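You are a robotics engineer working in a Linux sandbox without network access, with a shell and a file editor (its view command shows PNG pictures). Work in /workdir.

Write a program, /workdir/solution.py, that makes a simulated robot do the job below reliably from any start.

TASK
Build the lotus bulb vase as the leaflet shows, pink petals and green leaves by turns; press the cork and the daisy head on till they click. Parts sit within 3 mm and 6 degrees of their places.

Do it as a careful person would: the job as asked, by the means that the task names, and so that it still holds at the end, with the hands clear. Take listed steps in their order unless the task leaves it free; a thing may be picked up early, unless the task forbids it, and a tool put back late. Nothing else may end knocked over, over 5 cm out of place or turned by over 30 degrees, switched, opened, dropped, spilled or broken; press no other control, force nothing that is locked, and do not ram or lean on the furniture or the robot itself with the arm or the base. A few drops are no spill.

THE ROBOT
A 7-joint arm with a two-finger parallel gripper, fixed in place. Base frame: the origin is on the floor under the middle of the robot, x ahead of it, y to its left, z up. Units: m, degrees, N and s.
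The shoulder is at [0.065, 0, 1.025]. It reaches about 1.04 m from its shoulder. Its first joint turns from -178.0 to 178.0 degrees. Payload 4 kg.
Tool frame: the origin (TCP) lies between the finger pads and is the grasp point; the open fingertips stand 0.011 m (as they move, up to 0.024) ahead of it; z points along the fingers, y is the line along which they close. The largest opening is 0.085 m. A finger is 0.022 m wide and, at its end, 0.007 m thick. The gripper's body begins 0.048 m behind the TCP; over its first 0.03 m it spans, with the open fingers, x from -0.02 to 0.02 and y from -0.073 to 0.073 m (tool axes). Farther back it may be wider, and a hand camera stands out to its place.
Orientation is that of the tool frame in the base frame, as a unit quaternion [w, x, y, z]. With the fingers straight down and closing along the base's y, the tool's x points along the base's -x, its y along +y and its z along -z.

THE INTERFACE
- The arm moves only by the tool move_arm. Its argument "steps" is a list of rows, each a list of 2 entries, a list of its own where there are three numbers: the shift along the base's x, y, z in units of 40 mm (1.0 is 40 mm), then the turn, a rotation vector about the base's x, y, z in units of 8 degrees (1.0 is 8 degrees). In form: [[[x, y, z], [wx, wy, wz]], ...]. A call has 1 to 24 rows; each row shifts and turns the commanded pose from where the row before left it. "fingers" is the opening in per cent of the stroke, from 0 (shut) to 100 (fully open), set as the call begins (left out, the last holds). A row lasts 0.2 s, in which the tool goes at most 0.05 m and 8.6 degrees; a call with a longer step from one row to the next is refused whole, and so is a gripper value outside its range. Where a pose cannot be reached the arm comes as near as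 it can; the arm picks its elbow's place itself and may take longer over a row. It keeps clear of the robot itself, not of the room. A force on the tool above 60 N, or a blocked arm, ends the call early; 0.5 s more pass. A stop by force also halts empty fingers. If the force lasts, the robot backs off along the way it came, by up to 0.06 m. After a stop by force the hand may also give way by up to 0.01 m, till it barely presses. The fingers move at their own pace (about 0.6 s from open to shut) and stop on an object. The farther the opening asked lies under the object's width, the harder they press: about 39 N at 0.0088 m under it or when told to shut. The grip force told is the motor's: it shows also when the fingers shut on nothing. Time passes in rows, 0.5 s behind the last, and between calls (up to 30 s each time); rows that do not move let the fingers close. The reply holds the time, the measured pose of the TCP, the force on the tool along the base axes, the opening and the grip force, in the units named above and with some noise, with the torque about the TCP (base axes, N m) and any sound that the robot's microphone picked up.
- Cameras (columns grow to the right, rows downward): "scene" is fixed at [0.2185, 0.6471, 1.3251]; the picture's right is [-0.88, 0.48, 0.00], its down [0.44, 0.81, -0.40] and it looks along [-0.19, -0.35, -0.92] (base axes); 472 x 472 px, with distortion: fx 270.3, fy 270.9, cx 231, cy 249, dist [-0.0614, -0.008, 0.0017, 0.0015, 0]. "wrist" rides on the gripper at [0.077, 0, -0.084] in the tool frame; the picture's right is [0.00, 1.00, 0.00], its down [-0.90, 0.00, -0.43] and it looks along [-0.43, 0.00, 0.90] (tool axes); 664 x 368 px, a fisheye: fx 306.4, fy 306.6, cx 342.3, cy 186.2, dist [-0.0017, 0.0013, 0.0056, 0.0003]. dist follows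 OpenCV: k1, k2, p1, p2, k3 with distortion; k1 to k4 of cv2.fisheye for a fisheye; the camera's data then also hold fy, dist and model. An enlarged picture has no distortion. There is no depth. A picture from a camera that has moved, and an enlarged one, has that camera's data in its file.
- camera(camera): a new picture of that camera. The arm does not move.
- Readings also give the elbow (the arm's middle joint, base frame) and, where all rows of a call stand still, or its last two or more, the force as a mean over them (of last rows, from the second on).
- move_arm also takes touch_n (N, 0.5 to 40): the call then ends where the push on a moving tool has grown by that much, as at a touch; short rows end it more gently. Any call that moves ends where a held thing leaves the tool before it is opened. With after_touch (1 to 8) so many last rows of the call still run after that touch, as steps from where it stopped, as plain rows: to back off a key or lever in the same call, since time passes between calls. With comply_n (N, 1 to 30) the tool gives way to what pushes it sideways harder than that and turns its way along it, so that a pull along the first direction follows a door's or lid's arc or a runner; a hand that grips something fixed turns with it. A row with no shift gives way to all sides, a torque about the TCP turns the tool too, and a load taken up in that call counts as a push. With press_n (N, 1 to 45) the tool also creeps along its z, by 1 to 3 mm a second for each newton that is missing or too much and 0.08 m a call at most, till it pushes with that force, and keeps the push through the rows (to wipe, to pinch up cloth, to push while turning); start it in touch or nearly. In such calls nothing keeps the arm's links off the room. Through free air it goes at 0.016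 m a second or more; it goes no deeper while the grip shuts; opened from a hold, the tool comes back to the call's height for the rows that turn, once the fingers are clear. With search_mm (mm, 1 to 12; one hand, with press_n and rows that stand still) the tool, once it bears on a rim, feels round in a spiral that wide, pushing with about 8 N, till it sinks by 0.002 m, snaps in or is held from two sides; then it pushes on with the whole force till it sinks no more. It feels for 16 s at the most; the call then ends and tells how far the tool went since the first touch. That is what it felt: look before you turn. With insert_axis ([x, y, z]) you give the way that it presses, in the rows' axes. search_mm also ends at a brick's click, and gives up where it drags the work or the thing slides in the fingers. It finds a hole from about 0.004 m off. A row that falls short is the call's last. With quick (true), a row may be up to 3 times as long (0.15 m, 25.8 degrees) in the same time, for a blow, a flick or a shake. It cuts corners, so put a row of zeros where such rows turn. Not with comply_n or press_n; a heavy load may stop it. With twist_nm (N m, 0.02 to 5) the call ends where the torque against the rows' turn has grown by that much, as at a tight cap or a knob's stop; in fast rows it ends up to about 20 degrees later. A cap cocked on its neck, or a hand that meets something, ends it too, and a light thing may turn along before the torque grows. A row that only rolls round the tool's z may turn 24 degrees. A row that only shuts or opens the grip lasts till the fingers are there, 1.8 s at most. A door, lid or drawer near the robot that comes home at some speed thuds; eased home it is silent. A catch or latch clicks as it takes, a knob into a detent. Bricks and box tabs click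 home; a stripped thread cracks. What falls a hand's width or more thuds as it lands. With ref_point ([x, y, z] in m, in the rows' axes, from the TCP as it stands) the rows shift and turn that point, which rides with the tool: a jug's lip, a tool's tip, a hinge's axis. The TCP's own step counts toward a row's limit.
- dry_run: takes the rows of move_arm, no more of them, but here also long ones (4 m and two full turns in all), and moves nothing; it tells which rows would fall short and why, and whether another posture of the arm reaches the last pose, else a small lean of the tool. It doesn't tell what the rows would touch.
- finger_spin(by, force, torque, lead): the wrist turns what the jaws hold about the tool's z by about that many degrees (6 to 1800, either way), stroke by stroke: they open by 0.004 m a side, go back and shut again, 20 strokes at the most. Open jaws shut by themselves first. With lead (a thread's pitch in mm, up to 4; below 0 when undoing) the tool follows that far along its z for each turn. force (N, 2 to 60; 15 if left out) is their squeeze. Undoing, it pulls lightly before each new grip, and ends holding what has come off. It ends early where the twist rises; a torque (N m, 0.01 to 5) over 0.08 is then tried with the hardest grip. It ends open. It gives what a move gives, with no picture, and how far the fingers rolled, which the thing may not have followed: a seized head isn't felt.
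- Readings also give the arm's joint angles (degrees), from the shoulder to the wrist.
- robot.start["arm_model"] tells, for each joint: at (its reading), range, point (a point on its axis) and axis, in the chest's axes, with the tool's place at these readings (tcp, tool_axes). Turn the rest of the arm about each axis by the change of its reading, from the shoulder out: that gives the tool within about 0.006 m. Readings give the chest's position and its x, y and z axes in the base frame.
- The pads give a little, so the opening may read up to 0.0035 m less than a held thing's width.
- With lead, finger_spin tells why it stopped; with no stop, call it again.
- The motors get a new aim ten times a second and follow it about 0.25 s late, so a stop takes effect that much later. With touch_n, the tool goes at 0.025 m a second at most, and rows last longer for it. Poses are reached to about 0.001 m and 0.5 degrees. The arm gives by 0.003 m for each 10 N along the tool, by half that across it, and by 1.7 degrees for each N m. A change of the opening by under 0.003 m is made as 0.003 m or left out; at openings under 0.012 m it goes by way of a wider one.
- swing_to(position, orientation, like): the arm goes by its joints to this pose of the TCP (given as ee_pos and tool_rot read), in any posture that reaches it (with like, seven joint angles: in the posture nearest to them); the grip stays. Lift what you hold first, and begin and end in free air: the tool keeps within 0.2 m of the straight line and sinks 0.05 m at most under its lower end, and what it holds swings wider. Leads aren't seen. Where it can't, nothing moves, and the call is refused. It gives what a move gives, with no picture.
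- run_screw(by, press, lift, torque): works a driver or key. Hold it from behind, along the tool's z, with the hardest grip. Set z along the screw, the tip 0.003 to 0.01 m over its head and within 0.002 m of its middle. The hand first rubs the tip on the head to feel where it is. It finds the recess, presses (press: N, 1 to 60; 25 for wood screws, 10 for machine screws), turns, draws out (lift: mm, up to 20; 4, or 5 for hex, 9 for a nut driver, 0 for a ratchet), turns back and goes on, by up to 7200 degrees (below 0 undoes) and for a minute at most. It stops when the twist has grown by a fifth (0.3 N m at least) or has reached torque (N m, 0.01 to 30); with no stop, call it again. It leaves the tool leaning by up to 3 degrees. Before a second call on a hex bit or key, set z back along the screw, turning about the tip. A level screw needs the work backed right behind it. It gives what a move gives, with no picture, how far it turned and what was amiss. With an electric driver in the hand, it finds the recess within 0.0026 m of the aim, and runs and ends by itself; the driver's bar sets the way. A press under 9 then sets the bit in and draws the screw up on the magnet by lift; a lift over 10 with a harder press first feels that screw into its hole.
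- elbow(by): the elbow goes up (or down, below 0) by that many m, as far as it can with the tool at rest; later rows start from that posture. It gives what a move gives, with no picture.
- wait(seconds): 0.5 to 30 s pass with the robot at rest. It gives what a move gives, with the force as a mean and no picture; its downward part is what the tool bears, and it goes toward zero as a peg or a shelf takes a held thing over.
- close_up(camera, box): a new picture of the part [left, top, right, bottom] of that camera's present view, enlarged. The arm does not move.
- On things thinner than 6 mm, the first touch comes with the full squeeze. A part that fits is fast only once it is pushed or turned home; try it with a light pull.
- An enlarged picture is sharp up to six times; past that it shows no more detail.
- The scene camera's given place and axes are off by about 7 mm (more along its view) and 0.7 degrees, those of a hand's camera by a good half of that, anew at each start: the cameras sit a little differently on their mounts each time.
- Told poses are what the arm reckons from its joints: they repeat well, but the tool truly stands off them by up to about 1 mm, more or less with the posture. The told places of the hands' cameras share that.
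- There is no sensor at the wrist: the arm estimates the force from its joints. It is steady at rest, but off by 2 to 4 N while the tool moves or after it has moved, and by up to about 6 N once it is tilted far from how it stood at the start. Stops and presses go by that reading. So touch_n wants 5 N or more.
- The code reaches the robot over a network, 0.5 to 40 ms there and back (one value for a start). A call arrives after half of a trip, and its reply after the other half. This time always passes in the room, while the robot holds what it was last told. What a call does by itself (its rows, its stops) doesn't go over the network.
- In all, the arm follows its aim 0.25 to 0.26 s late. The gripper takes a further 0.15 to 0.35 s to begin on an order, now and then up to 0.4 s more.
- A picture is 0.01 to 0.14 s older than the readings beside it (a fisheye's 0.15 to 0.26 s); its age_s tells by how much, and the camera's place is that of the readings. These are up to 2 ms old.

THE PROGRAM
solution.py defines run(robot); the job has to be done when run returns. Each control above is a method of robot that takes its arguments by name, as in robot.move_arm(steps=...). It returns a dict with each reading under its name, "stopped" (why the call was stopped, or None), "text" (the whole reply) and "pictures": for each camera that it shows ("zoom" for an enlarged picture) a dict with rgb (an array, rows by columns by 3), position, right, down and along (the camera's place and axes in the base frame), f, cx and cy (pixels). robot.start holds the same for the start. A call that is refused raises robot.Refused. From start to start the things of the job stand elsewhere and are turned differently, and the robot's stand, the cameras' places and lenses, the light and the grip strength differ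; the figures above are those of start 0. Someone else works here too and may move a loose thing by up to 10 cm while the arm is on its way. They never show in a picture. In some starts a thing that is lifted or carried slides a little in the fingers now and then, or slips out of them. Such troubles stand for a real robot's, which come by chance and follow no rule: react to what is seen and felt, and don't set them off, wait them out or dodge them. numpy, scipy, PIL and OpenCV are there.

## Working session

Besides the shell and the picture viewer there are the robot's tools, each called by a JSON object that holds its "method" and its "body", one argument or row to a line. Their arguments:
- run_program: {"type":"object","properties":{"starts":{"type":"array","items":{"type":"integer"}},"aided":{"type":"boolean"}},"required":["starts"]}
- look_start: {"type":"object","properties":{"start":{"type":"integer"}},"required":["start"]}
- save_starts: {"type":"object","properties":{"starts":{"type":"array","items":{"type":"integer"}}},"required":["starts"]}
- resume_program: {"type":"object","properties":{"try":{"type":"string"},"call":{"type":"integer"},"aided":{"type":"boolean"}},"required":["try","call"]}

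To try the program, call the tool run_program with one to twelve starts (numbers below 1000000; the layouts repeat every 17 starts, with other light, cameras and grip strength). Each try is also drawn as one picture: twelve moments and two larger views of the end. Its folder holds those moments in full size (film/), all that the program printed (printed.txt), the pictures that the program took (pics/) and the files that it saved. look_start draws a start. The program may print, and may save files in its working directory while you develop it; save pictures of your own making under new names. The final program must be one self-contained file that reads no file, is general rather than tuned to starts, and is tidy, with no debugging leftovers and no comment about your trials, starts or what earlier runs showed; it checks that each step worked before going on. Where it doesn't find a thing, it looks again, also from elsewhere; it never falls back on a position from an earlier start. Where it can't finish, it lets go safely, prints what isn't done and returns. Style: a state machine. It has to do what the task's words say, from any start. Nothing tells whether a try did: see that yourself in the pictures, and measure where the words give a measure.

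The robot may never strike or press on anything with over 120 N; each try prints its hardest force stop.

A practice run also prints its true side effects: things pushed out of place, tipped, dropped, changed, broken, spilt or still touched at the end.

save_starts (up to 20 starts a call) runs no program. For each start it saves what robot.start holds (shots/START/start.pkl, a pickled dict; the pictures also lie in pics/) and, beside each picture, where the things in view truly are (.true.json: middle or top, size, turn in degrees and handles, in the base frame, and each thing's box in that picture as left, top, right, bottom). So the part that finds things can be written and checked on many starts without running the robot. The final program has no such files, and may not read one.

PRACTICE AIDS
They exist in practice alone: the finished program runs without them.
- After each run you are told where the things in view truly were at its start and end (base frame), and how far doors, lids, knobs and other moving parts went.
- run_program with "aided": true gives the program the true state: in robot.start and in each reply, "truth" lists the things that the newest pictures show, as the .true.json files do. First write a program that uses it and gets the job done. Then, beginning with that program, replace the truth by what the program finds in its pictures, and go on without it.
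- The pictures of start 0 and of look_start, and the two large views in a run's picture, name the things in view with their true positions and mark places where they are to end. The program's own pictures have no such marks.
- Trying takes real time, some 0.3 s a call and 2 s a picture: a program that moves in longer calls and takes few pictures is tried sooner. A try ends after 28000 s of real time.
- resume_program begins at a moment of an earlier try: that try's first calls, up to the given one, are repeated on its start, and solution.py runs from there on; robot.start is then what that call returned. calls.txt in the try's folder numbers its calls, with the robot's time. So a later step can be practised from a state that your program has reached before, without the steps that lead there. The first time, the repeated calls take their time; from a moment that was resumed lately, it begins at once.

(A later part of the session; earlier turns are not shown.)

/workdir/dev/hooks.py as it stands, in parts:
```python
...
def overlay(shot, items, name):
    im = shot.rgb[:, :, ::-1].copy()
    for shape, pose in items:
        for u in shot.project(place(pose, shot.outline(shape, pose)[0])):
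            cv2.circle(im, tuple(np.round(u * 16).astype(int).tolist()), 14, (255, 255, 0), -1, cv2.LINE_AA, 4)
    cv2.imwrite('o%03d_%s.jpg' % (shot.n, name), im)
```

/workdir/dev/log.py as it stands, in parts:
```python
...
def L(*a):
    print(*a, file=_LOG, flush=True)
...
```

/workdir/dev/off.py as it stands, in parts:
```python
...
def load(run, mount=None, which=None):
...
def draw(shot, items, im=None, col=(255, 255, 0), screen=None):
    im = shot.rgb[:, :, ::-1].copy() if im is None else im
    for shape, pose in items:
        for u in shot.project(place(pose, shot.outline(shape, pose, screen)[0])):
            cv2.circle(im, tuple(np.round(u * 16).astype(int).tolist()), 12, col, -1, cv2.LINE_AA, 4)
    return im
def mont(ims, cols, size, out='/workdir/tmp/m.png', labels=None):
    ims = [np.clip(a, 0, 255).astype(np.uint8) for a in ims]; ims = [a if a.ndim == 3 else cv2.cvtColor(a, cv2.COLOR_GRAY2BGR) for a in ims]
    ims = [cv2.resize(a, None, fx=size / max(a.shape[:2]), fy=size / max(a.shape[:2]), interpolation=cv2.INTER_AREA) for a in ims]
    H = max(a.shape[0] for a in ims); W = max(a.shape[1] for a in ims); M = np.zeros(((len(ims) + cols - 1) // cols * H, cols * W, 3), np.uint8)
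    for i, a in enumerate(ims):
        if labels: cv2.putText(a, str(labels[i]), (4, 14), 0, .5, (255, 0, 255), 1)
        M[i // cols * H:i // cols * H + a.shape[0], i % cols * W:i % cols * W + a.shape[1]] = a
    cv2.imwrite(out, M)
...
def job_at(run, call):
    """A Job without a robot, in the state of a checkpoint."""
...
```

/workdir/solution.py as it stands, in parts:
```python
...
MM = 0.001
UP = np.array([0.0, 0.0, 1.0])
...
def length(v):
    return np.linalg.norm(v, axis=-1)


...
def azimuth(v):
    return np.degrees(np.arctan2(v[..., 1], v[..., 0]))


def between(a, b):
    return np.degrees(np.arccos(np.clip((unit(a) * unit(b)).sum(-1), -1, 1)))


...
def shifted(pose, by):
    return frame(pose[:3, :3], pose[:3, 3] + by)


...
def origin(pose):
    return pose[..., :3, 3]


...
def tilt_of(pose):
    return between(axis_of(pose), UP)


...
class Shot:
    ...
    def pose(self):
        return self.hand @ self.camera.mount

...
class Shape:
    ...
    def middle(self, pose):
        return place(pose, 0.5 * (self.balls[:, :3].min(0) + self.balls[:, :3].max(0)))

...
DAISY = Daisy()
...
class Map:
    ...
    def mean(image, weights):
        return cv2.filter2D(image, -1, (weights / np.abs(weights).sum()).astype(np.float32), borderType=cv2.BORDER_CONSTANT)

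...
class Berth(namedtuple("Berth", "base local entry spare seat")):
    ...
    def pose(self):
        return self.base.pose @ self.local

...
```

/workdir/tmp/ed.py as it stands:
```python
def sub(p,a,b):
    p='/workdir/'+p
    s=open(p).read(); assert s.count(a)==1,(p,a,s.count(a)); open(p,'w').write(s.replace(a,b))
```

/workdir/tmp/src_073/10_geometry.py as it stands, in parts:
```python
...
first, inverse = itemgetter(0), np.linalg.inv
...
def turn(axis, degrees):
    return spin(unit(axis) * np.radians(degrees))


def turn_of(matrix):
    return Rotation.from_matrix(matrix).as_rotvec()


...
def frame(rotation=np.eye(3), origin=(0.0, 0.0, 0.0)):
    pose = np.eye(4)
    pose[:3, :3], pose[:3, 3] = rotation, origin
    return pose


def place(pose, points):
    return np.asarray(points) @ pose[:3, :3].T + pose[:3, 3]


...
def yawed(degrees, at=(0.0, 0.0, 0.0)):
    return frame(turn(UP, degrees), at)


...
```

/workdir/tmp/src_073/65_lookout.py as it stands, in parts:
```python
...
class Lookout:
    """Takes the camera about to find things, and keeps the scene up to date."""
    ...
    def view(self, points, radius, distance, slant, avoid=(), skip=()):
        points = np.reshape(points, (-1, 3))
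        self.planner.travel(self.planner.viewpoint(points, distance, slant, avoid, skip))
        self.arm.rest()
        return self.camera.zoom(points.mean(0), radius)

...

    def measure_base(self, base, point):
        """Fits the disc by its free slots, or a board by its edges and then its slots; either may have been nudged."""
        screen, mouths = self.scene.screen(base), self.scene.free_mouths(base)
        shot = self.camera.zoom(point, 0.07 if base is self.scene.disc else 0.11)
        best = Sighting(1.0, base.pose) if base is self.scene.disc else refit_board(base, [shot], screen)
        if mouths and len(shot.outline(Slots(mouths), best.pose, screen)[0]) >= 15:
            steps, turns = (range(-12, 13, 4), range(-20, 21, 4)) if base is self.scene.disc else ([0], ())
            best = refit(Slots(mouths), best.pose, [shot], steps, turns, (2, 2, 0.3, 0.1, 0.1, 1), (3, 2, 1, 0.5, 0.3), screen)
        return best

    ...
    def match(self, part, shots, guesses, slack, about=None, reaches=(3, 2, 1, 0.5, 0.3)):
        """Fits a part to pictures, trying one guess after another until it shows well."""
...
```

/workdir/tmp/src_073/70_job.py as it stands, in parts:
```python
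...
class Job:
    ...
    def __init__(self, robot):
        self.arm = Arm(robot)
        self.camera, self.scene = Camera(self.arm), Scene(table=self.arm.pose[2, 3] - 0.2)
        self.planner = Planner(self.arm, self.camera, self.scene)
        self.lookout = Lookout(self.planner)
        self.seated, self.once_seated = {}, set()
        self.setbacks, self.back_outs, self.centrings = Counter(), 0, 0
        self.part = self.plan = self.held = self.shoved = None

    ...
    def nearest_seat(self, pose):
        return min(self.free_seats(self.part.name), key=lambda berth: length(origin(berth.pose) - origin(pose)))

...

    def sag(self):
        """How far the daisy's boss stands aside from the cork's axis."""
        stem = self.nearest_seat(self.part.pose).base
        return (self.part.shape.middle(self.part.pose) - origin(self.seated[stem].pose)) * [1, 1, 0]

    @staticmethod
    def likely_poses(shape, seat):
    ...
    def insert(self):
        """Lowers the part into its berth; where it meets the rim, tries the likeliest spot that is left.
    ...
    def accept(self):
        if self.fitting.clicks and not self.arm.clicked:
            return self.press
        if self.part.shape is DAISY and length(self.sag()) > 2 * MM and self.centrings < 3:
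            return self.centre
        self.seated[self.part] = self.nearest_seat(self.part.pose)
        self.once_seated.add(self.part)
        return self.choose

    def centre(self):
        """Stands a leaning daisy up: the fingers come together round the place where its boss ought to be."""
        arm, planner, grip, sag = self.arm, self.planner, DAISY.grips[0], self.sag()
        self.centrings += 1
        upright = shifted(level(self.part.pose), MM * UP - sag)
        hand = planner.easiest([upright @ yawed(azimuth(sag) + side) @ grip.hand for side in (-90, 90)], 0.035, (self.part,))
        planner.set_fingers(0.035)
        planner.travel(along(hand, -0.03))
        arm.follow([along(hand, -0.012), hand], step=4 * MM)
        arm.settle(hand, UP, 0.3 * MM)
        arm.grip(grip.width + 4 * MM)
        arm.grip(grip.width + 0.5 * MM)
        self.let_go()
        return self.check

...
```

```bash
cd /workdir && cat dev/hooks.py dev/log.py | cut -c1-260; ls runs/070_start139/ck* | tail -3; ls runs/070_start140/ck* | tail -3; ls runs/070_start141/ck* | tail -3
```

```text
# ---- dev hooks
import pickle, sys
np.set_printoptions(precision=2, suppress=True, linewidth=200)
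_N = [0]
def _plain(o):
    return dict(rgb=o.rgb, fisheye=o.fisheye, focal=o.focal, centre=o.centre, hand=o.hand, opening=o.opening, mount=o.camera.mount,
                lens={k: v for k, v in o.camera.lens.items()} if o.fisheye else None)
_init = Shot.__init__
def _new(self, camera, picture):
    _init(self, camera, picture); _N[0] += 1; self.n = _N[0]
    d = _plain(self); d['rgb'] = cv2.imencode('.png', self.rgb)[1]
    if d['lens']: d['lens']['rgb'] = d['lens']['rgb'].shape
    pickle.dump(d, open('shot%03d.pkl' % self.n, 'wb'))
Shot.__init__ = _new
def overlay(shot, items, name):
    im = shot.rgb[:, :, ::-1].copy()
    for shape, pose in items:
        for u in shot.project(place(pose, shot.outline(shape, pose)[0])):
            cv2.circle(im, tuple(np.round(u * 16).astype(int).tolist()), 14, (255, 255, 0), -1, cv2.LINE_AA, 4)
    cv2.imwrite('o%03d_%s.jpg' % (shot.n, name), im)

import time as _time, re as _re, functools as _ft
_LOG = open('log.txt', 'w'); _J = [None]; _C = [0]
def L(*a):
    print(*a, file=_LOG, flush=True)
class _Spy:
    def __init__(s, r): s.r = r
    def __getattr__(s, k):
        f = getattr(s.r, k)
        if k in ('start', 'Refused'): return f
        def g(**kw):
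            _C[0] += 1
            r = f(**kw)
            if k == 'move_arm':
                opts = {a: b for a, b in kw.items() if a not in ('steps', 'insert_axis')}
                extra = [l for l in r['text'].split('\n') if not _re.match(r'(time|ee_pos|tool_rot|ft_force|torque|grip_width|grasp_force|joint angles|elbow|chest|joints allow|mean force|stopped)', l)]
                if r['stopped'] or extra or set(opts) - {'fingers'} or r['grasp_force'] > 5 and opts or abs(r['ft_force'][2]) > 8:
                    L('     #%d' % _C[0], len(kw['steps']), opts, 'z%.1f' % (r['ee_pos'][2] * 1000), 'F', r['ft_force'], 'w%.1f' % (r['grip_width'] * 1000), r['grasp_force'], '|', (r['stopped'] or '').split(';')[0], '|', ' '.join(extra)[:260])
            return r
        return g
def _wrap(cls, name, post):
    f = getattr(cls, name)
    @_ft.wraps(f)
    def g(self, *a, **k):
        r = f(self, *a, **k); post(self, r, *a, **k); return r
    setattr(cls, name, g)
def _d(a, b):
    m = inverse(a) @ b
    return '%s mm %s deg' % (np.round(origin(m) * 1000, 2), np.round(np.degrees(turn_of(m[:3, :3])), 1))
_last = [None]
_wrap(Camera, 'enlarge', lambda s, r, *a, **k: _last.__setitem__(0, r))
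def _post_measure(s, r, part, guesses, *a, **k):
    L('   measure', part.name, '%.2f/%.2f' % (r.merit, r.support), _d(guesses[0], r.pose), 'shot', _last[0].n, 'of', len(_M[1]), 'off axis', [int(between(q.eye - part.shape.middle(r.pose), axis_of(r.pose))) for q in _M[1]]); overlay(_last[0], [(part.shape, r.p
_wrap(Lookout, 'measure', _post_measure)
def _post_held(s, r, part, held):
    _post_measure(s, r, part, [s.arm.pose @ held]); pickle.dump((part.name, held, inverse(s.arm.pose) @ r.pose), open('held%03d.pkl' % _last[0].n, 'wb'))
_wrap(Lookout, 'measure_held', _post_held)
_conf0 = Lookout.confirm
def _conf(s, part):
    old = part.shape.middle(part.pose); r = _conf0(s, part)
    L('   confirm', part.name, r, '%.2f/%.2f' % _M[0][:2], '%s tilt %.1f moved %s' % (np.round(part.shape.middle(part.pose) * 1000, 1), tilt_of(part.pose), np.round((part.shape.middle(part.pose) - old) * 1000, 1)), 'shot', _last[0].n)
    overlay(_last[0], [(part.shape, part.pose)], 'c_' + part.name.replace(' ', ''))
    return r
Lookout.confirm = _conf
_M = [None, None]
_wrap(Lookout, 'match', lambda s, r, part, shots, *a, **k: (_M.__setitem__(0, r), _M.__setitem__(1, shots)))
def _post_study(s, r, part, guesses):
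    m = _M[0]
    L('   study', part.name, r.convincing, '%.2f/%.2f' % m[:2], np.round(part.shape.middle(m.pose) * 1000, 1), 'axis az %.0f tilt %.1f' % (azimuth(axis_of(m.pose)), tilt_of(m.pose)), 'x tilt %.1f' % between(m.pose[:3, 0], UP), 'sunk %.1f' % (s.scene.sunk(part.
    for q in _M[1]: overlay(q, [(part.shape, m.pose)], 's_' + part.name.replace(' ', ''))
_wrap(Lookout, 'study', _post_study)
_wrap(Lookout, 'enter', lambda s, r, *a: L('   missing', [p.name for p in s.scene.parts if p.pose is None]))
_wrap(Planner, 'plan', lambda s, r, part, *a, **k: L('   plan w%.0f cost %.2f lean %.0f->%.0f roll %.0f->%.0f final %s' % (r.grip.width * 1000, r.grip.cost, -1 if r.hand is None else between(-axis_of(r.hand), UP), between(-axis_of(r.release), UP), s.arm.postur
_fit0 = fit
def fit(shape, guess, *a, **k):
    r = _fit0(shape, guess, *a, **k)
    if isinstance(shape, Slots): L('   disc %.2f' % r[1], _d(guess, r[0]), 'shot', _last[0].n)
    return r
def _state(job):
    sc = job.scene; things = [sc.disc, sc.leaflet] + sc.boards + sc.parts
    return dict(things=[{k: v for k, v in vars(t).items() if k != 'shape'} for t in things], table=sc.table, mount=job.camera.mount, white=job.lookout.white,
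                seated={sc.parts.index(p): s.seat for p, s in job.seated.items()}, shoulder=job.arm.shoulder, links=job.arm.links, aim=job.arm.aim, n=_N[0], call=_C[0], lens=job.camera.lens)
def _restore(job, d):
    sc = job.scene
    for t, v in zip([sc.disc, sc.leaflet] + sc.boards + sc.parts, d['things']):
        vars(t).update(v)
        if t.last is not None and t.last.shape == (3,): t.last = frame(origin=t.last) if t.pose is None else None
    sc.table = d['table']; job.camera.mount = d['mount']; job.lookout.white = d['white']; job.seated = {}
    for i, s in d['seated'].items(): job.seated[sc.parts[i]] = next(b for b in job.free_seats(sc.parts[i].name) if b.seat == s)
    job.once_seated = set(job.seated); job.arm.aim = job.arm.pose if d['aim'] is None else d['aim']; _N[0] = d['n']; _C[0] = d['call'] + 2
def _logged(name):
    f = getattr(Job, name)
    @_ft.wraps(f)
    def g(self, *a):
        L('%s %s #%d cpu %.0f' % (name.upper(), self.part.name if self.part else '', _C[0], _time.process_time()), *a[1:])
        if name == 'recover':
            print(_C[0], end=' ')
            if not isinstance(a[1], Setback): import traceback; print(''.join(traceback.format_exception(a[1])[-4:]))
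        if name in ('choose', 'locate'):
            d = _state(self); d['lens'] = dict(d['lens'], rgb=np.zeros(d['lens']['rgb'].shape[:2] + (0,))); pickle.dump(d, open('ck%03d.pkl' % _C[0], 'wb'))
            if len(self.seated) >= globals().get('STOP_AFTER', 99): return None
        if name in ('release', 'recover') and self.plan is not None and self.held is not None and self.plan.berth.base.pose is not None: L('   short %.2f' % (self.offset()[2] * 1000))
        _J[0] = self
        r = f(self, *a)
        if name == 'check': L('   off', _d(self.part.shape.twin(self.nearest_seat(self.part.pose).pose, self.part.pose), self.part.pose))
        return r
    setattr(Job, name, g)
for _n in 'survey choose locate approach grasp carry set_down insert press straighten release check leave recover back_out stand_back give_up find_base drag centre put_down'.split():
    if hasattr(Job, _n): _logged(_n)
_run0 = run
def run(robot):
    if 'CHECKPOINTS' in globals():
        import base64; at = np.array(robot.wait(seconds=.5)['ee_pos'])
        d = min((pickle.loads(base64.b64decode(c)) for c in CHECKPOINTS), key=lambda d: 0 if d['aim'] is None else length(origin(d['aim']) - at))
        globals()['STOP_AFTER'] = len(d['seated']) + MORE; _C[0] = 0
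        def _ainit(s, r):
            s.robot = r; s.clicked = False; s.shoulder = d['shoulder']; s.links = d['links']; s.take(r.wait(seconds=.5)); s.aim = s.pose
        def _cinit(s, arm): s.arm = arm; s.lens = d['lens']
        Arm.__init__ = _ainit; Camera.__init__ = _cinit
        def _survey(self): _restore(self, d); return self.choose
        Job.survey = _survey
    _run0(_Spy(robot)); print('calls', _C[0], 'shots', _N[0], 'cpu %.0f' % _time.process_time())

_ta0 = Job.try_again
def _ta(self, force, by=(0, 0), rock=0.0):
    if rock: L('   rock', rock)
    return _ta0(self, force, by, rock)
Job.try_again = _ta
_follow0 = Arm.follow
def _follow(self, poses, **k):
    r = _follow0(self, poses, **k); j = _J[0]
    if 'touch_n' in k and j and j.held is not None and j.plan.berth.entry:
        L('       at', np.round(j.offset() * 1000, 1), 'aim', np.round(origin(inverse(j.target()) @ poses[-1] @ j.held)[:2] * 1000, 1))
    return r
Arm.follow = _follow
_rim0 = spot_rim
def spot_rim(shots, pose, half):
    r = _rim0(shots, pose, half); L('   rim %.2f' % r.merit, _d(pose, r.pose)); return r
runs/070_start139/ck521.pkl
runs/070_start139/ck557.pkl
runs/070_start139/ck640.pkl
runs/070_start140/ck463.pkl
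runs/070_start140/ck492.pkl
runs/070_start140/ck564.pkl
runs/070_start141/ck458.pkl
runs/070_start141/ck489.pkl
runs/070_start141/ck542.pkl
```

```bash
cd /workdir && cat > tmp/e2.py <<'EOF'
import sys; sys.path.insert(0,'tmp')
from ed import sub
f='src/65_lookout.py'
sub(f,'''    def measure_base(self, base, point):''','''    def measure_aside(self, part, height, base):
        """How far a part at a known height stands aside from a lower one.

        Both are fitted to the same pictures, so that the error in the camera's place drops out.
        """
        guess, eyes, pairs = shifted(part.pose, (height - part.pose[2, 3]) * UP), [], []
        for _ in range(2):
            with suppress(Setback):
                shot = self.view([part.shape.middle(guess), base.shape.middle(base.pose)], 0.06, 0.25, 42, eyes, (part, base))
                eyes.append(shot.eye)
                upper = self.match(part, [shot], [guess], (2, 2, 0.05, 2, 2, 3))
                lower = self.match(base, [shot], [base.pose], (2, 2, 0.05, 0.1, 0.1, 0.1))
                pairs += [(upper.pose, lower.pose)] * (min(upper.score, lower.score) > self.PRESENT)
        return np.mean([part.shape.middle(upper) - origin(lower) for upper, lower in pairs or [(guess, base.pose)]], 0) * [1, 1, 0]

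    def measure_base(self, base, point):''')
f='src/70_job.py'
sub(f,'''    def sag(self):
        """How far the daisy's boss stands aside from the cork's axis."""
        stem = self.nearest_seat(self.part.pose).base
        return (self.part.shape.middle(self.part.pose) - origin(self.seated[stem].pose)) * [1, 1, 0]

''','')
sub(f,'''        if self.part.shape is DAISY and length(self.sag()) > 2 * MM and self.centrings < 3:
            return self.centre
        self.seated[self.part] = self.nearest_seat(self.part.pose)
''','''        berth = self.nearest_seat(self.part.pose)
        if self.part.shape is DAISY and self.centrings < 5:
            self.sag = self.lookout.measure_aside(self.part, berth.pose[2, 3], self.seated[berth.base].base)
            if length(self.sag) > 1.6 * MM:
                return self.centre
        self.seated[self.part] = berth
''')
sub(f,"DAISY.grips[0], self.sag()","DAISY.grips[0], self.sag")
sub(f,"self.part = self.plan = self.held = self.shoved = None","self.part = self.plan = self.held = self.shoved = self.sag = None")
f='dev/log.py'
sub(f,"            r = f(**kw)\n","            r = f(**kw)\n            if r.get('truth'): _T[0] = r['truth']\n")
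sub(f,"_LOG = open('log.txt', 'w');","_T = [[]]; _LOG = open('log.txt', 'w');")
open(f,'a').write('''
_ma0 = Lookout.measure_aside
def _ma(self, part, height, base):
    m0 = self.match; seen = []
    def m(p, shots, *a, **k):
        r = m0(p, shots, *a, **k); seen.append((p, r, shots[0])); return r
    self.match = m
    r = _ma0(self, part, height, base); del self.match
    for (p, a, q), (b, c, _) in zip(seen[::2], seen[1::2]):
        d = q.eye - origin(a.pose)
        L('     view az %.0f slant %.0f' % (azimuth(d), between(d, UP)), '%.2f/%.2f %.2f/%.2f' % (a[:2] + c[:2]), np.round((p.shape.middle(a.pose) - origin(c.pose))[:2] * 1000, 1), 'tilt %.1f' % tilt_of(a.pose), 'cork moved', np.round((origin(c.pose) - origin(b.pose))[:2] * 1000, 1), q.n)
        overlay(q, [(p.shape, a.pose), (b.shape, c.pose)], 'aside')
    L('   aside', np.round(r[:2] * 1000, 1), '%.1f' % (length(r) * 1000), 'old', np.round((part.shape.middle(part.pose) - origin(base.pose))[:2] * 1000, 1), [(t['name'][:5], t['centre'][:2], t['tilt']) for t in _T[0] if t['name'] in ('cork', 'daisy head')])
    return r
Lookout.measure_aside = _ma
''')
EOF
python3 tmp/e2.py && ./ck.sh 5 070_start139:557 070_start140:492 070_start141:489 070_start142:$(ls runs/070_start142/ck* | tail -2 | head -1 | sed 's/.*ck//;s/.pkl//') && ls runs/070_start142/ck* | tail -2
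```

```text
runs/070_start142/ck508.pkl
runs/070_start142/ck559.pkl
```

{"method": "resume_program", "body": {
  "try": "070_start139",
  "call": 557,
  "aided": true
}}

```text
start 139: the program ran to its end; ended at 2391 s after 582 calls; force stops 0; side effects: none; picture: runs/075_start139/film.png
truly, at the start (base frame, m): slotted lotus disc middle [0.547, 0.317, 0.774], turned -41.0 degrees; pink craft stick petal middle [0.273, 0.476, 0.812], turned 41.0 degrees; green craft stick leaf middle [0.337, 0.402, 0.801], turned 41.0 degrees; pink craft stick petal middle [0.366, 0.491, 0.812], turned 41.0 degrees; green craft stick leaf middle [0.305, 0.44, 0.801], turned 41.0 degrees; pink craft stick petal middle [0.371, 0.363, 0.812], turned 41.0 degrees; green craft stick leaf middle [0.332, 0.53, 0.801], turned 41.0 degrees; pink craft stick petal middle [0.432, 0.415, 0.812], turned 41.0 degrees; green craft stick leaf middle [0.398, 0.455, 0.801], turned 41.0 degrees; large pearl ring middle [0.587, 0.11, 0.779], turned -46.0 degrees; dabbed bulb middle [0.688, 0.251, 0.823], turned -145.0 degrees; small pearl ring middle [0.636, 0.06, 0.778], turned -46.0 degrees; flower stem middle [0.725, 0.14, 0.807], turned -46.0 degrees; cork middle [0.646, -0.047, 0.779], turned -32.0 degrees; daisy head middle [0.747, 0.016, 0.779], turned -40.0 degrees; petal board middle [0.351, 0.447, 0.769], turned -49.0 degrees
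truly, at the end (base frame, m): slotted lotus disc middle [0.547, 0.317, 0.774], turned -41.0 degrees; pink craft stick petal middle [0.588, 0.364, 0.807], turned -41.0 degrees; green craft stick leaf middle [0.489, 0.312, 0.797], turned -86.0 degrees; pink craft stick petal middle [0.595, 0.276, 0.807], turned 49.0 degrees; green craft stick leaf middle [0.542, 0.375, 0.797], turned -176.0 degrees; pink craft stick petal middle [0.499, 0.358, 0.807], turned 49.0 degrees; green craft stick leaf middle [0.605, 0.322, 0.797], turned 94.0 degrees; pink craft stick petal middle [0.506, 0.269, 0.807], turned -41.0 degrees; green craft stick leaf middle [0.552, 0.259, 0.797], turned 4.0 degrees; large pearl ring middle [0.546, 0.317, 0.784], turned -3.0 degrees; dabbed bulb middle [0.547, 0.317, 0.833], turned -134.0 degrees; small pearl ring middle [0.547, 0.317, 0.857], turned -18.0 degrees; flower stem middle [0.547, 0.317, 0.921], turned -18.0 degrees; cork middle [0.547, 0.317, 0.889], turned -2.0 degrees; daisy head middle [0.526, 0.352, 0.808], turned 39.0 degrees; petal board middle [0.348, 0.451, 0.769], turned -49.0 degrees
truly, parts that move: turntable plate turns from 0 (shut) to 360 (open) degrees: -0 at the start, -0 to -0 on the way, -0 at the end
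612 Setback: the daisy does not sit as it should
782 Setback: the daisy is nowhere to be seen
964 Setback: the daisy is nowhere to be seen
1136 Setback: the daisy is nowhere to be seen
Not done: daisy.
calls 1139 shots 288 cpu 456
```

```bash
cd /workdir; head -75 runs/075_start139/log.txt | cut -c1-210; echo ======; awk '/^CHOOSE stem #557/,/^CHECK daisy/' runs/070_start139/log.txt | cut -c1-210 | head -60
```

```text
CHOOSE  #559 cpu 2
APPROACH daisy #559 cpu 2
   plan w17 cost 0.00 lean 0->3 roll 19->31 final ('stem', 0) [ 0.  0. 36.] pitch 0 open 31 cpu 2
   confirm daisy True 0.92/0.80 [746.7  16.  779. ] tilt 0.0 moved [0.1 0.1 0. ] shot 124
GRASP daisy #563 cpu 3
     #565 5 {'touch_n': 7} z806.4 F [-1.3, 1.1, -0.1] w32.8 0.0 |  | 
     #566 9 {'touch_n': 9} z806.9 F [-1.4, 2.3, -1.0] w32.8 0.0 |  | 
     #567 8 {'touch_n': 9} z806.7 F [-1.1, 1.4, -0.4] w32.8 0.0 |  | 
     #568 2 {'touch_n': 7} z804.5 F [-0.1, 1.7, 0.0] w32.8 0.1 |  | 
     #569 3 {'fingers': 9.411764705882353} z803.4 F [0.1, 0.8, 0.0] w16.8 27.1 |  | 
CARRY daisy #570 cpu 3
   measure daisy 0.80/0.74 [ 1.81  0.43 -1.91] mm [ 0.2 -1.6  3. ] deg shot 126 of 1 off axis [34]
   measure bulb 0.65/0.81 [-0.23  0.26 -0.03] mm [-0.1 -0.1 -0. ] deg shot 128 of 1 off axis [7]
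   measure cork 0.65/0.80 [ 0.07 -0.17 -0.07] mm [0. 0. 0.] deg shot 129 of 1 off axis [10]
   measure stem 0.81/0.79 [-0.07  0.02  0.01] mm [-0.   0.1 -0. ] deg shot 130 of 1 off axis [14]
INSERT daisy #579 cpu 7
     #580 23 {'touch_n': 9} z999.2 F [-1.3, 1.8, 2.5] w16.8 27.0 |  | 
       at [-0.5  1.1 10.4] aim [ 0. -0.]
     #581 8 {'touch_n': 9} z999.2 F [-1.0, 0.7, 2.0] w16.8 26.7 |  | 
       at [-0.2 -0.1 10.3] aim [ 0. -0.]
     #582 8 {'touch_n': 9} z999.2 F [0.3, 1.2, 2.7] w16.8 26.7 |  | 
       at [-0.4 -0.  10.3] aim [ 0. -0.]
     #583 8 {'touch_n': 9} z999.2 F [-0.5, 2.7, 2.6] w16.8 27.1 |  | 
       at [-0.4  0.3 10.3] aim [ 0. -0.]
     #584 8 {'touch_n': 9} z999.2 F [-1.6, 1.8, 1.9] w16.8 26.7 |  | 
       at [-0.   0.2 10.3] aim [ 0. -0.]
     #585 12 {'touch_n': 5} z999.2 F [-0.5, 0.8, 1.1] w16.8 26.9 | stopped in row 4: the force on the tool changed by as much as was asked | 
       at [ 0.3  0.2 10.3] aim [-0. -0.]
     #588 3 {} z999.2 F [-0.3, 0.8, 8.6] w16.8 26.9 |  | 
     #591 3 {} z993.9 F [-1.5, 0.8, 8.4] w16.8 27.1 |  | 
     #592 3 {} z992.5 F [-0.6, 0.8, 9.2] w16.8 27.3 |  | 
     #593 3 {} z992.3 F [-1.4, 0.7, 11.7] w16.8 27.1 |  | 
     #594 3 {} z992.4 F [-1.1, 2.3, 14.1] w16.8 27.4 |  | 
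     #595 3 {} z992.2 F [-0.8, 0.8, 16.5] w16.8 27.5 |  | 
     #596 3 {} z991.9 F [0.1, 1.7, 18.0] w16.8 26.9 |  | 
     #597 3 {} z991.7 F [0.1, 1.9, 20.9] w16.8 27.3 |  | 
     #598 3 {} z991.4 F [-0.8, 3.4, 23.7] w16.8 26.7 |  | 
     #599 3 {} z991.3 F [-0.7, 3.6, 25.7] w16.8 26.7 |  | 
     #600 3 {} z991.0 F [-1.0, 3.8, 27.7] w16.8 27.0 |  | 
     #601 3 {} z990.8 F [-0.3, 3.8, 30.6] w16.8 26.9 |  | 
     #602 3 {} z990.5 F [-0.3, 3.2, 33.0] w16.8 26.7 |  | 
     #603 3 {} z990.4 F [-1.6, 4.3, 35.0] w16.8 27.2 |  | 
STRAIGHTEN daisy #605 cpu 7
RELEASE daisy #607 cpu 7
   short -24.62
CHECK daisy #610 cpu 7
   measure daisy 0.04/0.07 [ 2.67  1.67 -0.13] mm [-1.5  2.6  0.2] deg shot 131 of 1 off axis [27]
RECOVER daisy #612 cpu 8 the daisy does not sit as it should
STAND_BACK daisy #612 cpu 8
LOCATE daisy #615 cpu 8
   study daisy False 0.36/0.18 [599.9 319.5 791.6] axis az -176 tilt 161.5 x tilt 106.8 sunk 0.6 from [548. 317. 963.] shots [132, 133, 134] cpu 33
   study daisy False 0.29/0.25 [578.8 353.9 776.1] axis az -69 tilt 12.9 x tilt 102.8 sunk 16.4 from [600. 319. 792.] shots [135, 136, 137] cpu 51
   study daisy False 0.36/0.27 [547.3 266.8 770.5] axis az 93 tilt 154.9 x tilt 112.3 sunk 21.8 from [553. 267. 792.] shots [139, 140, 141] cpu 71
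   study daisy False 0.31/0.27 [547.2 266.8 770.1] axis az 96 tilt 156.9 x tilt 110.0 sunk 22.1 from [547. 267. 770.] shots [142, 143, 144] cpu 93
RECOVER daisy #782 cpu 155 the daisy is nowhere to be seen
STAND_BACK daisy #782 cpu 155
LOCATE daisy #785 cpu 155
   study daisy False 0.42/0.24 [600.7 322.7 776.6] axis az 18 tilt 178.1 x tilt 91.4 sunk 14.9 from [548. 317. 963.] shots [183, 184, 185] cpu 176
   study daisy False 0.21/0.17 [602.  321.8 777.6] axis az 153 tilt 175.9 x tilt 85.9 sunk 14.0 from [601. 323. 777.] shots [186, 187, 188] cpu 193
   study daisy False 0.36/0.20 [498.7 304.5 771.4] axis az -16 tilt 151.3 x tilt 117.2 sunk 21.5 from [495. 314. 792.] shots [190, 191, 192] cpu 212
   study daisy False 0.32/0.24 [498.9 304.1 771.5] axis az -15 tilt 149.8 x tilt 118.3 sunk 22.0 from [499. 305. 771.] shots [193, 194, 195] cpu 231
   study daisy False 0.34/0.14 [551.9 265.4 791.3] axis az 79 tilt 152.0 x tilt 117.1 sunk 0.8 from [551. 259. 792.] shots [198, 199, 200] cpu 250
RECOVER daisy #964 cpu 305 the daisy is nowhere to be seen
STAND_BACK daisy #964 cpu 305
LOCATE daisy #967 cpu 305
   study daisy False 0.31/0.26 [578.4 351.2 773.8] axis az 70 tilt 27.5 x tilt 115.3 sunk 21.0 from [548. 317. 963.] shots [237, 238, 239] cpu 323
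   study daisy False 0.30/0.19 [580.5 353.1 773.3] axis az 179 tilt 30.2 x tilt 118.9 sunk 22.6 from [578. 351. 774.] shots [240, 241, 242] cpu 337
   study daisy False 0.28/0.43 [558.3 262.9 770.6] axis az 15 tilt 154.2 x tilt 112.6 sunk 21.6 from [491. 312. 792.] shots [245, 246, 247] cpu 366
   study daisy False 0.33/0.22 [550.7 266.3 779.4] axis az 101 tilt 150.8 x tilt 111.4 sunk 12.7 from [558. 263. 771.] shots [248, 249, 250] cpu 386
RECOVER daisy #1136 cpu 456 the daisy is nowhere to be seen
GIVE_UP daisy #1136 cpu 456
LEAVE daisy #1136 cpu 456
======
CHOOSE stem #557 cpu 155
APPROACH daisy #557 cpu 155
   plan w17 cost 0.00 lean 0->3 roll 19->31 final ('stem', 0) [ 0.  0. 36.] pitch 0 open 31 cpu 155
   confirm daisy True 0.92/0.79 [746.7  16.  779. ] tilt 0.0 moved [0.1 0.1 0. ] shot 124
GRASP daisy #561 cpu 157
     #563 5 {'touch_n': 7} z806.1 F [-0.5, 0.6, 0.0] w32.8 0.2 |  | 
     #564 2 {'touch_n': 7} z803.9 F [-1.1, 0.8, 0.0] w32.8 0.0 |  | 
     #565 3 {'fingers': 9.411764705882353} z803.9 F [-1.0, 0.9, -0.1] w16.8 27.5 |  | 
CARRY daisy #566 cpu 157
   measure daisy 0.80/0.73 [ 2.01  0.51 -1.67] mm [ 0.3 -1.7  3. ] deg shot 126 of 1 off axis [34]
   measure bulb 0.64/0.81 [-0.22  0.3  -0.13] mm [-0.1 -0.1  0. ] deg shot 128 of 1 off axis [7]
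   measure cork 0.66/0.84 [ 0.08 -0.18 -0.11] mm [-0. -0.  0.] deg shot 129 of 1 off axis [10]
   measure stem 0.82/0.81 [-0.07  0.01  0.01] mm [-0.1  0.2  0. ] deg shot 130 of 1 off axis [13]
INSERT daisy #575 cpu 161
     #576 24 {'touch_n': 9} z999.3 F [-1.7, 0.8, 0.7] w16.8 27.2 |  | 
       at [-0.1  0.8 10.3] aim [-0. -0.]
     #577 8 {'touch_n': 9} z999.3 F [0.2, 0.6, 1.5] w16.8 27.5 |  | 
       at [ 1.1  0.3 10.2] aim [-0. -0.]
     #578 8 {'touch_n': 9} z999.4 F [-0.8, 1.4, 1.5] w16.8 26.7 |  | 
       at [ 0.7  1.  10.4] aim [-0. -0.]
     #579 8 {'touch_n': 9} z998.5 F [-1.4, 1.9, 3.7] w16.8 27.1 |  | 
       at [-0.3  0.3  9.5] aim [-0. -0.]
     #580 9 {'touch_n': 9} z999.0 F [-0.5, 1.1, 2.6] w16.8 27.4 |  | 
       at [-0.4  0.4 10. ] aim [-0. -0.]
     #581 8 {'touch_n': 9} z998.9 F [-1.6, 0.1, 1.4] w16.8 27.0 |  | 
       at [-0.3  0.5  9.9] aim [-0. -0.]
     #582 8 {'touch_n': 9} z998.7 F [-1.2, 1.1, 2.5] w16.8 26.5 |  | 
       at [-0.5  0.5  9.7] aim [-0. -0.]
     #583 9 {'touch_n': 9} z998.8 F [-0.7, 0.8, 1.5] w16.8 26.8 |  | 
       at [-0.5  0.6  9.8] aim [-0. -0.]
     #584 12 {'touch_n': 5} z997.5 F [-0.7, 1.9, 1.6] w16.8 26.9 | stopped in row 7: the force on the tool changed by as much as was asked | 
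       at [-0.2  0.1  8.5] aim [-0. -0.]
     #587 3 {} z996.4 F [-1.7, 1.3, 8.8] w16.8 27.0 |  | 
     #588 3 {} z995.4 F [-0.8, 0.8, 9.7] w16.8 27.3 |  | 
     #589 3 {} z994.9 F [-1.9, -0.2, 11.6] w16.8 26.9 |  | 
     #590 3 {} z994.2 F [-3.4, 0.4, 14.5] w16.8 27.2 |  | 
     #591 3 {} z993.8 F [-3.1, -0.1, 15.8] w16.8 26.7 |  | 
     #592 3 {} z989.6 F [-1.2, -0.6, 12.7] w16.8 26.8 |  | heard: snap
     #593 3 {} z989.5 F [-0.4, 0.0, 9.6] w16.8 26.9 |  | 
STRAIGHTEN daisy #596 cpu 162
RELEASE daisy #598 cpu 162
   short 0.85
CHECK daisy #601 cpu 162
```

```bash
cd /workdir && sed -n '/def push/,/^    def [a-z_]*(self/p;/def settle/,/^$/p' src/20_arm.py; python3 - <<'EOF'
import cv2,glob,sys
sys.path.insert(0,'dev')
from off import *
fs=[glob.glob('runs/075_start139/o%03d_*.jpg'%n)[0] for n in (124,126,130,131)]
mont([cv2.imread(f) for f in fs],2,560,labels=[f[-14:] for f in fs])
EOF
sed -n 40,52p runs/075_start139/calls.txt
```

```text
    def settle(self, pose, back, tolerance, point=(0.0, 0.0, 0.0)):
        """Comes at `pose` from the side `back` until, for all the joints' friction, a point of the hand is on its line."""
        for _ in range(7):
            miss = place(self.pose, point) - place(pose, point)
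            if length(miss - 0.8 * back * (miss @ back)) < tolerance and gap(self.pose, pose)[1] < 0.7:
                return
            if not self.follow([shifted(pose, 3.9 * MM * back), pose], step=MM, touch_n=9):
                return

    def push(self, axis, force, travel):
        """Pushes until a click, this force or this travel, then eases off; the hand is kept on its line as the arm gives."""
        start, unloaded = self.pose, self.force

        def creep(by):
            miss = origin(start) - origin(self.pose)
            shift = 0.85 * (miss - axis * (miss @ axis)) + by * axis
            rotation = 0.6 * turn_of(start[:3, :3] @ self.pose[:3, :3].T)
            self.send([[(shift / 0.04).tolist(), (np.degrees(rotation) / 8.0).tolist()], STILL, STILL])
            self.aim = self.pose if self.stopped else frame(spin(rotation) @ self.aim[:3, :3], origin(self.aim) + shift)
            return (unloaded - self.force) @ axis

        for _ in range(45):
            if creep(2 * MM) > force or self.clicked or self.stopped or (origin(self.pose) - origin(start)) @ axis > travel:
                break
        for _ in range(40):
            if creep(-2.5 * MM) < 2 or (origin(self.pose) - origin(start)) @ axis < 0:
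                break

    def rest(self):
40 71.9 s close_up
41 73.6 s move_arm
42 74.6 s wait
43 74.6 s close_up
44 78.0 s move_arm
45 79.1 s wait
46 79.1 s close_up
47 110.8 s move_arm
48 113.8 s move_arm
49 114.8 s wait
50 114.8 s close_up
51 116.3 s move_arm
52 118.0 s move_arm
```

View /workdir/tmp/m.png

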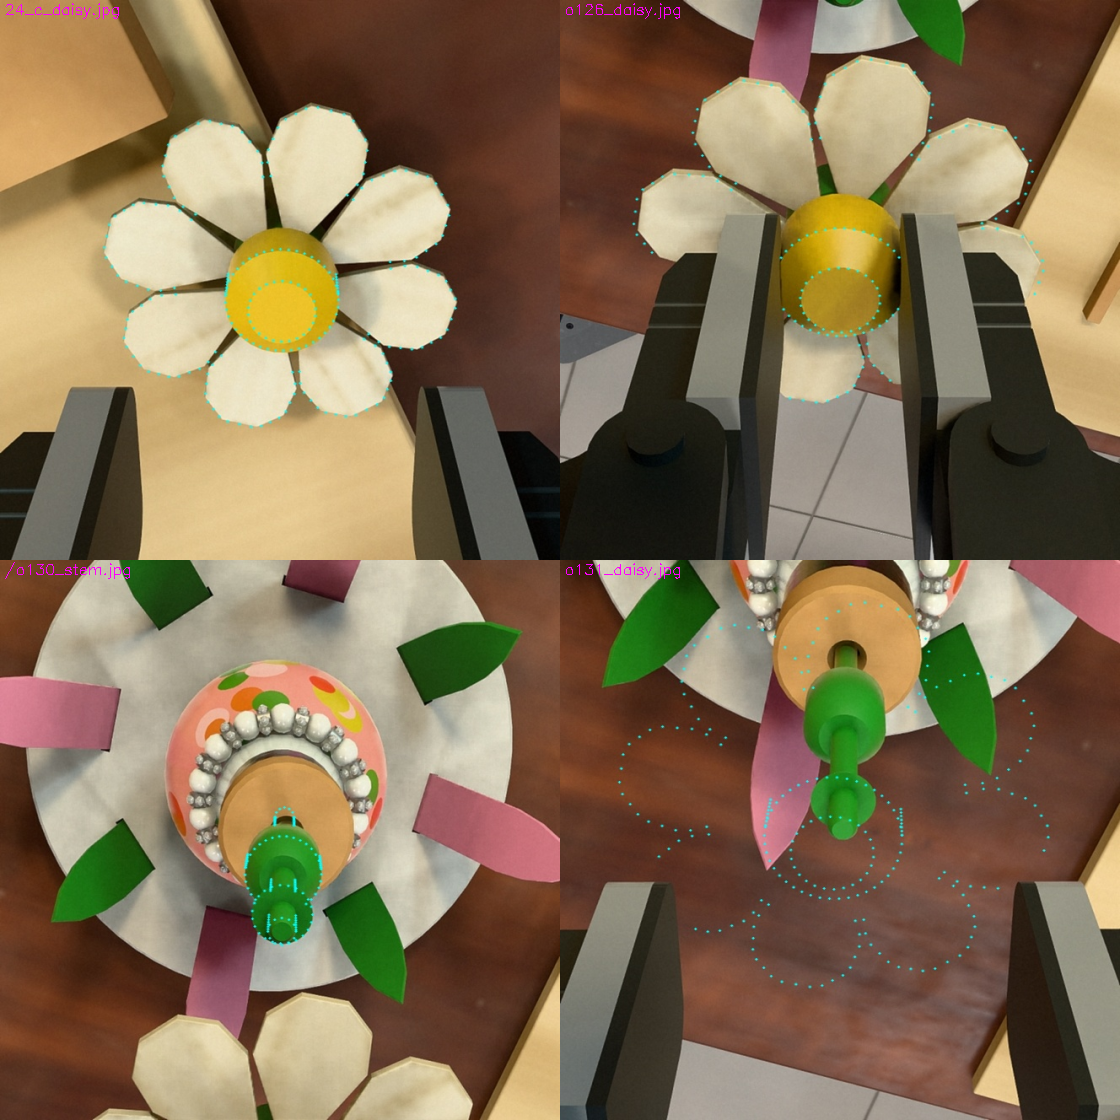

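```bash
cd /workdir; for f in runs/0[67]*/log.txt; do grep -A1 "^CARRY daisy" $f | grep measure | sed 's/ shot.*//;s/   measure daisy//' | tr '\n' ';' | sed "s#^#${f:5:3}${f:14:3}#"; done | tr -s ' ' | fold -w 4000; echo; sed -n '/^def fit/,/^$/p' src/30_camera.py; sed -n '/^def fit/,$p' src/30_camera.py | tail -n +2 | head -70
```

```text
06091/ 0.67/0.70 [ 0.12 0.27 -0.03] mm [ 0.1 -0.1 0.1] deg; 0.78/0.68 [-0.04 0.07 -0.04] mm [-0. 0.1 -0. ] deg; 0.67/0.74 [-0.03 -0.01 -0.07] mm [-0.1 -0.1 0. ] deg;062102 0.54/0.75 [-0.19 -0.49 1.52] mm [-3.1 0.1 -1.4] deg;062108 0.74/0.70 [ 0.48 0.14 -0.02] mm [ 0. -0.2 -0.1] deg;065113 0.74/0.66 [-0.49 -0.24 -0.05] mm [ 0.2 -0.2 0.2] deg;065114 0.69/0.66 [ 0.02 0.26 -0.03] mm [ 0. -0. 0.] deg;065115 0.74/0.67 [-0.12 0.23 -0.05] mm [ 0.4 -0. -0.2] deg;065116 0.66/0.66 [ 0.01 -0.24 -0.05] mm [-0.2 -0.1 -0. ] deg;065117 0.53/0.54 [-0.21 0.28 -0.04] mm [0.5 0.4 0.2] deg;065118 0.71/0.66 [ 0.18 -0.09 -0.04] mm [-0. -0.2 0. ] deg;065119 0.70/0.66 [-0.04 0.26 -0.02] mm [ 0. -0. 0.1] deg;065120 0.78/0.78 [0.57 0.1 0.02] mm [ 0.4 -0.8 0.1] deg;065121 0.68/0.67 [ 0.12 0.06 -0.02] mm [-0. -0.1 0. ] deg;065126 0.53/0.67 [ 0.11 0.14 -0.03] mm [ 0.3 -0. -0.1] deg;065143 0.57/0.60 [-0.49 0.07 -0.01] mm [0. 0.4 0. ] deg;066200 0.65/0.75 [ 0.21 -0.05 0.02] mm [-0.7 -1.1 -0.2] deg;066203 0.70/0.63 [ 0.42 -0.13 -0.03] mm [-0.2 -0.3 -0. ] deg;066204 0.67/0.83 [ 0.28 -2.43 1.59] mm [-6.2 -0.4 -0.2] deg;066206 0.71/0.78 [ 2.54 0.8 -0.91] mm [ 2.6 -8.6 -0.4] deg; 0.46/0.57 [-0.34 -0.2 -0.53] mm [ 1.1 -0.7 -0.1] deg; 0.75/0.76 [-0.02 -0.3 0.04] mm [-0.9 -0.3 -0.4] deg;066211 0.79/0.72 [ 0.02 0.1 -0.02] mm [-0. 0.1 -0.4] deg; 0.61/0.57 [-0.15 0.07 0.74] mm [ 0.1 -0.5 0.1] deg; 0.63/0.66 [ 0.16 -0.35 -0.03] mm [-0.2 0. 0.2] deg;070134 0.58/0.68 [-0.56 0.25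 -0.05] mm [0.3 0.2 0. ] deg;070135 0.66/0.72 [ 0.1 -0.28 -0.04] mm [-0.3 -0. 0. ] deg;070136 0.54/0.72 [-0.3 -0.31 1.15] mm [-2.4 1.2 37.4] deg;070137 0.80/0.65 [ 0.41 0.2 -0.04] mm [ 0.2 -0.4 -0.1] deg;070138 0.74/0.69 [ 0.49 0.26 -0. ] mm [ 0.4 -1. 0.1] deg;070139 0.80/0.73 [ 2.01 0.51 -1.67] mm [ 0.3 -1.7 3. ] deg;070140 0.80/0.77 [-0.11 -0.03 -0.07] mm [ 0.6 -0.9 0. ] deg;070141 0.77/0.72 [0.49 0.02 0.02] mm [ 0.2 -1.2 -0.1] deg;070142 0.67/0.69 [-0.94 -0.23 0.02] mm [-0.3 1.5 2.1] deg;070144 0.76/0.68 [ 0.24 -0.36 -0.04] mm [-0.3 -0. 0. ] deg;072156 0.60/0.72 [ 0.1 0.15 -0.04] mm [ 0.2 -0.3 -0.1] deg;072158 0.61/0.64 [ 0. 0.11 -0.02] mm [-0.2 0.1 0.2] deg;072159 0.71/0.70 [-0.01 -0.4 -0.04] mm [-0.2 -0.1 -0.1] deg;072160 0.57/0.70 [-0.32 0.4 -0.04] mm [ 0.4 0.3 -0.1] deg;072161 0.77/0.72 [ 2.1 0.23 -0. ] mm [ 0. -1.9 2.8] deg;072162 0.62/0.63 [ 0.11 0.15 -0.02] mm [0. 0.1 0.1] deg;075139 0.80/0.74 [ 1.81 0.43 -1.91] mm [ 0.2 -1.6 3. ] deg;
def fit(shape, guess, shots, slack, about=None, screen=None, reaches=(2.0, 1.0, 0.5, 0.3)):
    """Moves a shape until its outline lies on the pictures' edges.

    """Moves a shape until its outline lies on the pictures' edges.

    `slack` is how far the guess may be off: mm along, then degrees round, the axes of the frame `about`.
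    `screen(points, eye)` tells which points other things hide.  `reaches` are the search widths in mm.
    Returns the pose and the share of the outline that was found.
    """
    about = guess if about is None else about
    held = inverse(about) @ guess
    stiffness = 1 / np.r_[np.multiply(slack[:3], MM), np.radians(slack[3:]), 0.05 * MM] ** 2
    change, support = np.zeros(7), 0.0

    def moved(by):
        return about @ frame(spin(by[3:6]), by[:3]) @ held

    for reach in reaches:
        found, total, pose = [], 0, moved(change)
        for shot in shots:
            points, across = shot.outline(shape, pose, screen)
            total += len(points)
            if len(points):
                scale = shot.scale(origin(pose)) * MM
                pixels, normal, strength = shot.edges(place(pose, points), across, max(reach * scale, 2.5),
                                                      shape.tint if reach > 0.6 else None)
                keep = strength > 3.0
                found.append((shot, points[keep], pixels[keep], normal[keep], max(scale, 4.0)))
        if sum(len(f[1]) for f in found) < 12:
            return guess, 0.0

        def misses(by):
            """In mm across the outline; the last entry of `by` lets all edges lie a little outside it."""
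            return by[6] / MM + np.concatenate([((shot.project(place(moved(by), points)) - pixels) * normal).sum(1) / scale
                                                for shot, points, pixels, normal, scale in found])

        miss = misses(change)
        slopes = np.stack([(misses(change + nudge) - miss) / 1e-5 for nudge in 1e-5 * np.eye(7)], 1)
        step = np.zeros(7)
        for spread in reach * np.array([0.8, 0.5, 0.3, 0.2, 0.2]):
            weight = 0.1 / spread ** 2 / (1 + ((miss + slopes @ step) / spread) ** 2) ** 2
            step = -np.linalg.solve(slopes.T @ (slopes * weight[:, None]) + np.diag(stiffness),
                                    slopes.T @ (weight * miss) + stiffness * change)
        change = change + step
        support = np.sum(np.abs(miss + slopes @ step) < 0.2) / total
    return moved(change), support
```

```bash
cd /workdir && cat > tmp/held_off.py <<'EOF'
import sys,re; sys.path.insert(0,'/workdir/dev')
from off import *
def d(a,b):
    m=inverse(a)@b; return '%s %s'%(np.round(origin(m)*1e3,1),np.round(np.degrees(turn_of(m[:3,:3])),1))
def case(run,n):
    name,held,res=pickle.load(open(f'{run}/held{n:03d}.pkl','rb'))
    cks=sorted(glob.glob(run+'/ck*.pkl'),key=lambda f:int(f.split('ck')[-1][:-4]))
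    ck=[f for f in cks if pickle.load(open(f,'rb'))['n']<n][-1]
    job=job_at(run,int(ck.split('ck')[-1][:-4]))
    shots=load(run,job.camera.mount,(n-1,n)); shot=shots[n]; shot.echoes.append(shots[n-1].image)
    if shot.camera.lens is None: shot.camera.lens=pickle.load(open(ck,'rb'))['lens']
    part=next(p for p in job.scene.parts if p.name==name and p not in job.seated)
    return job,shot,part,held,res
if __name__=='__main__':
    ims=[]
    for run,n in [('runs/075_start139',126),('runs/072_start161',None),('runs/070_start136',None),('runs/070_start135',None)]:
        if n is None: n=[int(f[-7:-4]) for f in sorted(glob.glob(run+'/held*.pkl')) if pickle.load(open(f,'rb'))[0]=='daisy'][-1]
        job,shot,part,held,res=case(run,n); hand=shot.hand; R=[]
        print(run,'held',d(frame(),held),'result (tool)',d(frame(),res@inverse(held)))
        pivot=frame(origin=origin(held)-15*MM*UP)
        for ang,x,z,sp in product((-20,-10,0,10,20),(-4,0,4),(0,4),(0,)):
            g=hand@pivot@frame(turn([0,1,0],ang),[x*MM,0,z*MM])@inverse(pivot)@held@yawed(sp)
            m=job.lookout.match(part,[shot],[g],(3,0.4,3,1,10,6),hand)
            R.append((m.score,m,(ang,x,z)))
        R.sort(key=first,reverse=True)
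        for s,m,g in R[:4]:
            p=inverse(hand)@m.pose
            print('  %.2f/%.2f'%m[:2],g,'hub moved',np.round((origin(p)-origin(held))*1e3,1),'boss',np.round((place(p,15*MM*UP)-place(held,15*MM*UP))*1e3,1),'turn',np.round(np.degrees(turn_of((p@inverse(held))[:3,:3])),1))
        ims+=[draw(shot,[(DAISY,R[0][1].pose)])]
    mont(ims,2,600)
EOF
python3 tmp/held_off.py
```

```text
runs/075_start139 held [ 0.6  0.1 35.4] [178.3  23.6  -0.2] result (tool) [ 0.8 -0.   1.9] [-0.2  1.6 -3. ]
  0.80/0.80 (0, 0, 4) hub moved [0.9 0.2 3.1] boss [0.5 0.1 3.1] turn [-0.5  1.2 -2.9]
  0.80/0.75 (10, 4, 0) hub moved [1.9 0.  1.9] boss [ 1.4 -0.   1.9] turn [-0.1  1.7 -3.2]
  0.80/0.73 (0, 0, 0) hub moved [1.9 0.  1.8] boss [1.5 0.  1.8] turn [-0.2  1.7 -3.2]
  0.78/0.60 (10, 0, 0) hub moved [ 1.5 -0.   2.9] boss [ 0.8 -0.   3. ] turn [ 0.1  2.9 -2.1]
runs/072_start161 held [-0.1 -0.1 36.3] [-178.4  -23.1    0. ] result (tool) [0.9 0.  0. ] [-0.5  1.8 -2.8]
  0.77/0.78 (-10, -4, 4) hub moved [0.4 0.4 1.9] boss [0.1 0.3 1.9] turn [-0.5  1.2 -2.7]
  0.78/0.75 (0, 0, 0) hub moved [1.7 0.3 0.4] boss [1.3 0.2 0.4] turn [-0.5  1.7 -2.9]
  0.78/0.75 (0, 0, 4) hub moved [0.4 0.4 1.9] boss [0.1 0.3 1.9] turn [-0.4  1.2 -2.8]
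  0.77/0.75 (10, 4, 0) hub moved [1.8 0.3 0.4] boss [1.3 0.2 0.4] turn [-0.4  1.7 -2.9]
runs/070_start136 held [ 2.1 -0.1 37.2] [-120.8 -123.2   10.4] result (tool) [ 0.3 -2.7 -1.1] [ -5.2  -2.3 -37.1]
  0.52/0.60 (-10, 0, 0) hub moved [-0.8 -0.1 -1.2] boss [ 0.2 -0.1 -1.3] turn [ 0.9 -3.6  6.9]
  0.52/0.60 (0, 0, 0) hub moved [-1.1  0.2 -0.9] boss [-0.1 -0.  -1. ] turn [-0.  -3.6  6.3]
  0.38/0.53 (-10, -4, 0) hub moved [-2.2  0.   0.2] boss [-1.  -0.1  0. ] turn [ 0.1 -4.5  3.5]
  0.33/0.45 (-10, -4, 4) hub moved [-4.1  0.   1.9] boss [-2.5 -0.1  1.7] turn [ 0.1 -6.2  3.4]
runs/070_start135 held [-0.4 -0.1 36. ] [-127.3  127.    -0.2] result (tool) [ 0.1 -0.1  0. ] [ 0.   0.3 -0. ]
  0.66/0.75 (-10, -4, 4) hub moved [ 0.  -0.1  0.4] boss [-0.  -0.1  0.4] turn [-0.1  0.2  0. ]
  0.65/0.75 (0, 0, 0) hub moved [ 0.1 -0.1  0.3] boss [ 0.  -0.1  0.3] turn [-0.1  0.2  0. ]
  0.65/0.75 (-10, -4, 0) hub moved [ 0.  -0.1  0.4] boss [-0.  -0.1  0.4] turn [-0.1  0.2  0. ]
  0.65/0.74 (0, 0, 4) hub moved [ 0.  -0.1  0.4] boss [-0.  -0.1  0.4] turn [-0.1  0.2  0. ]
```

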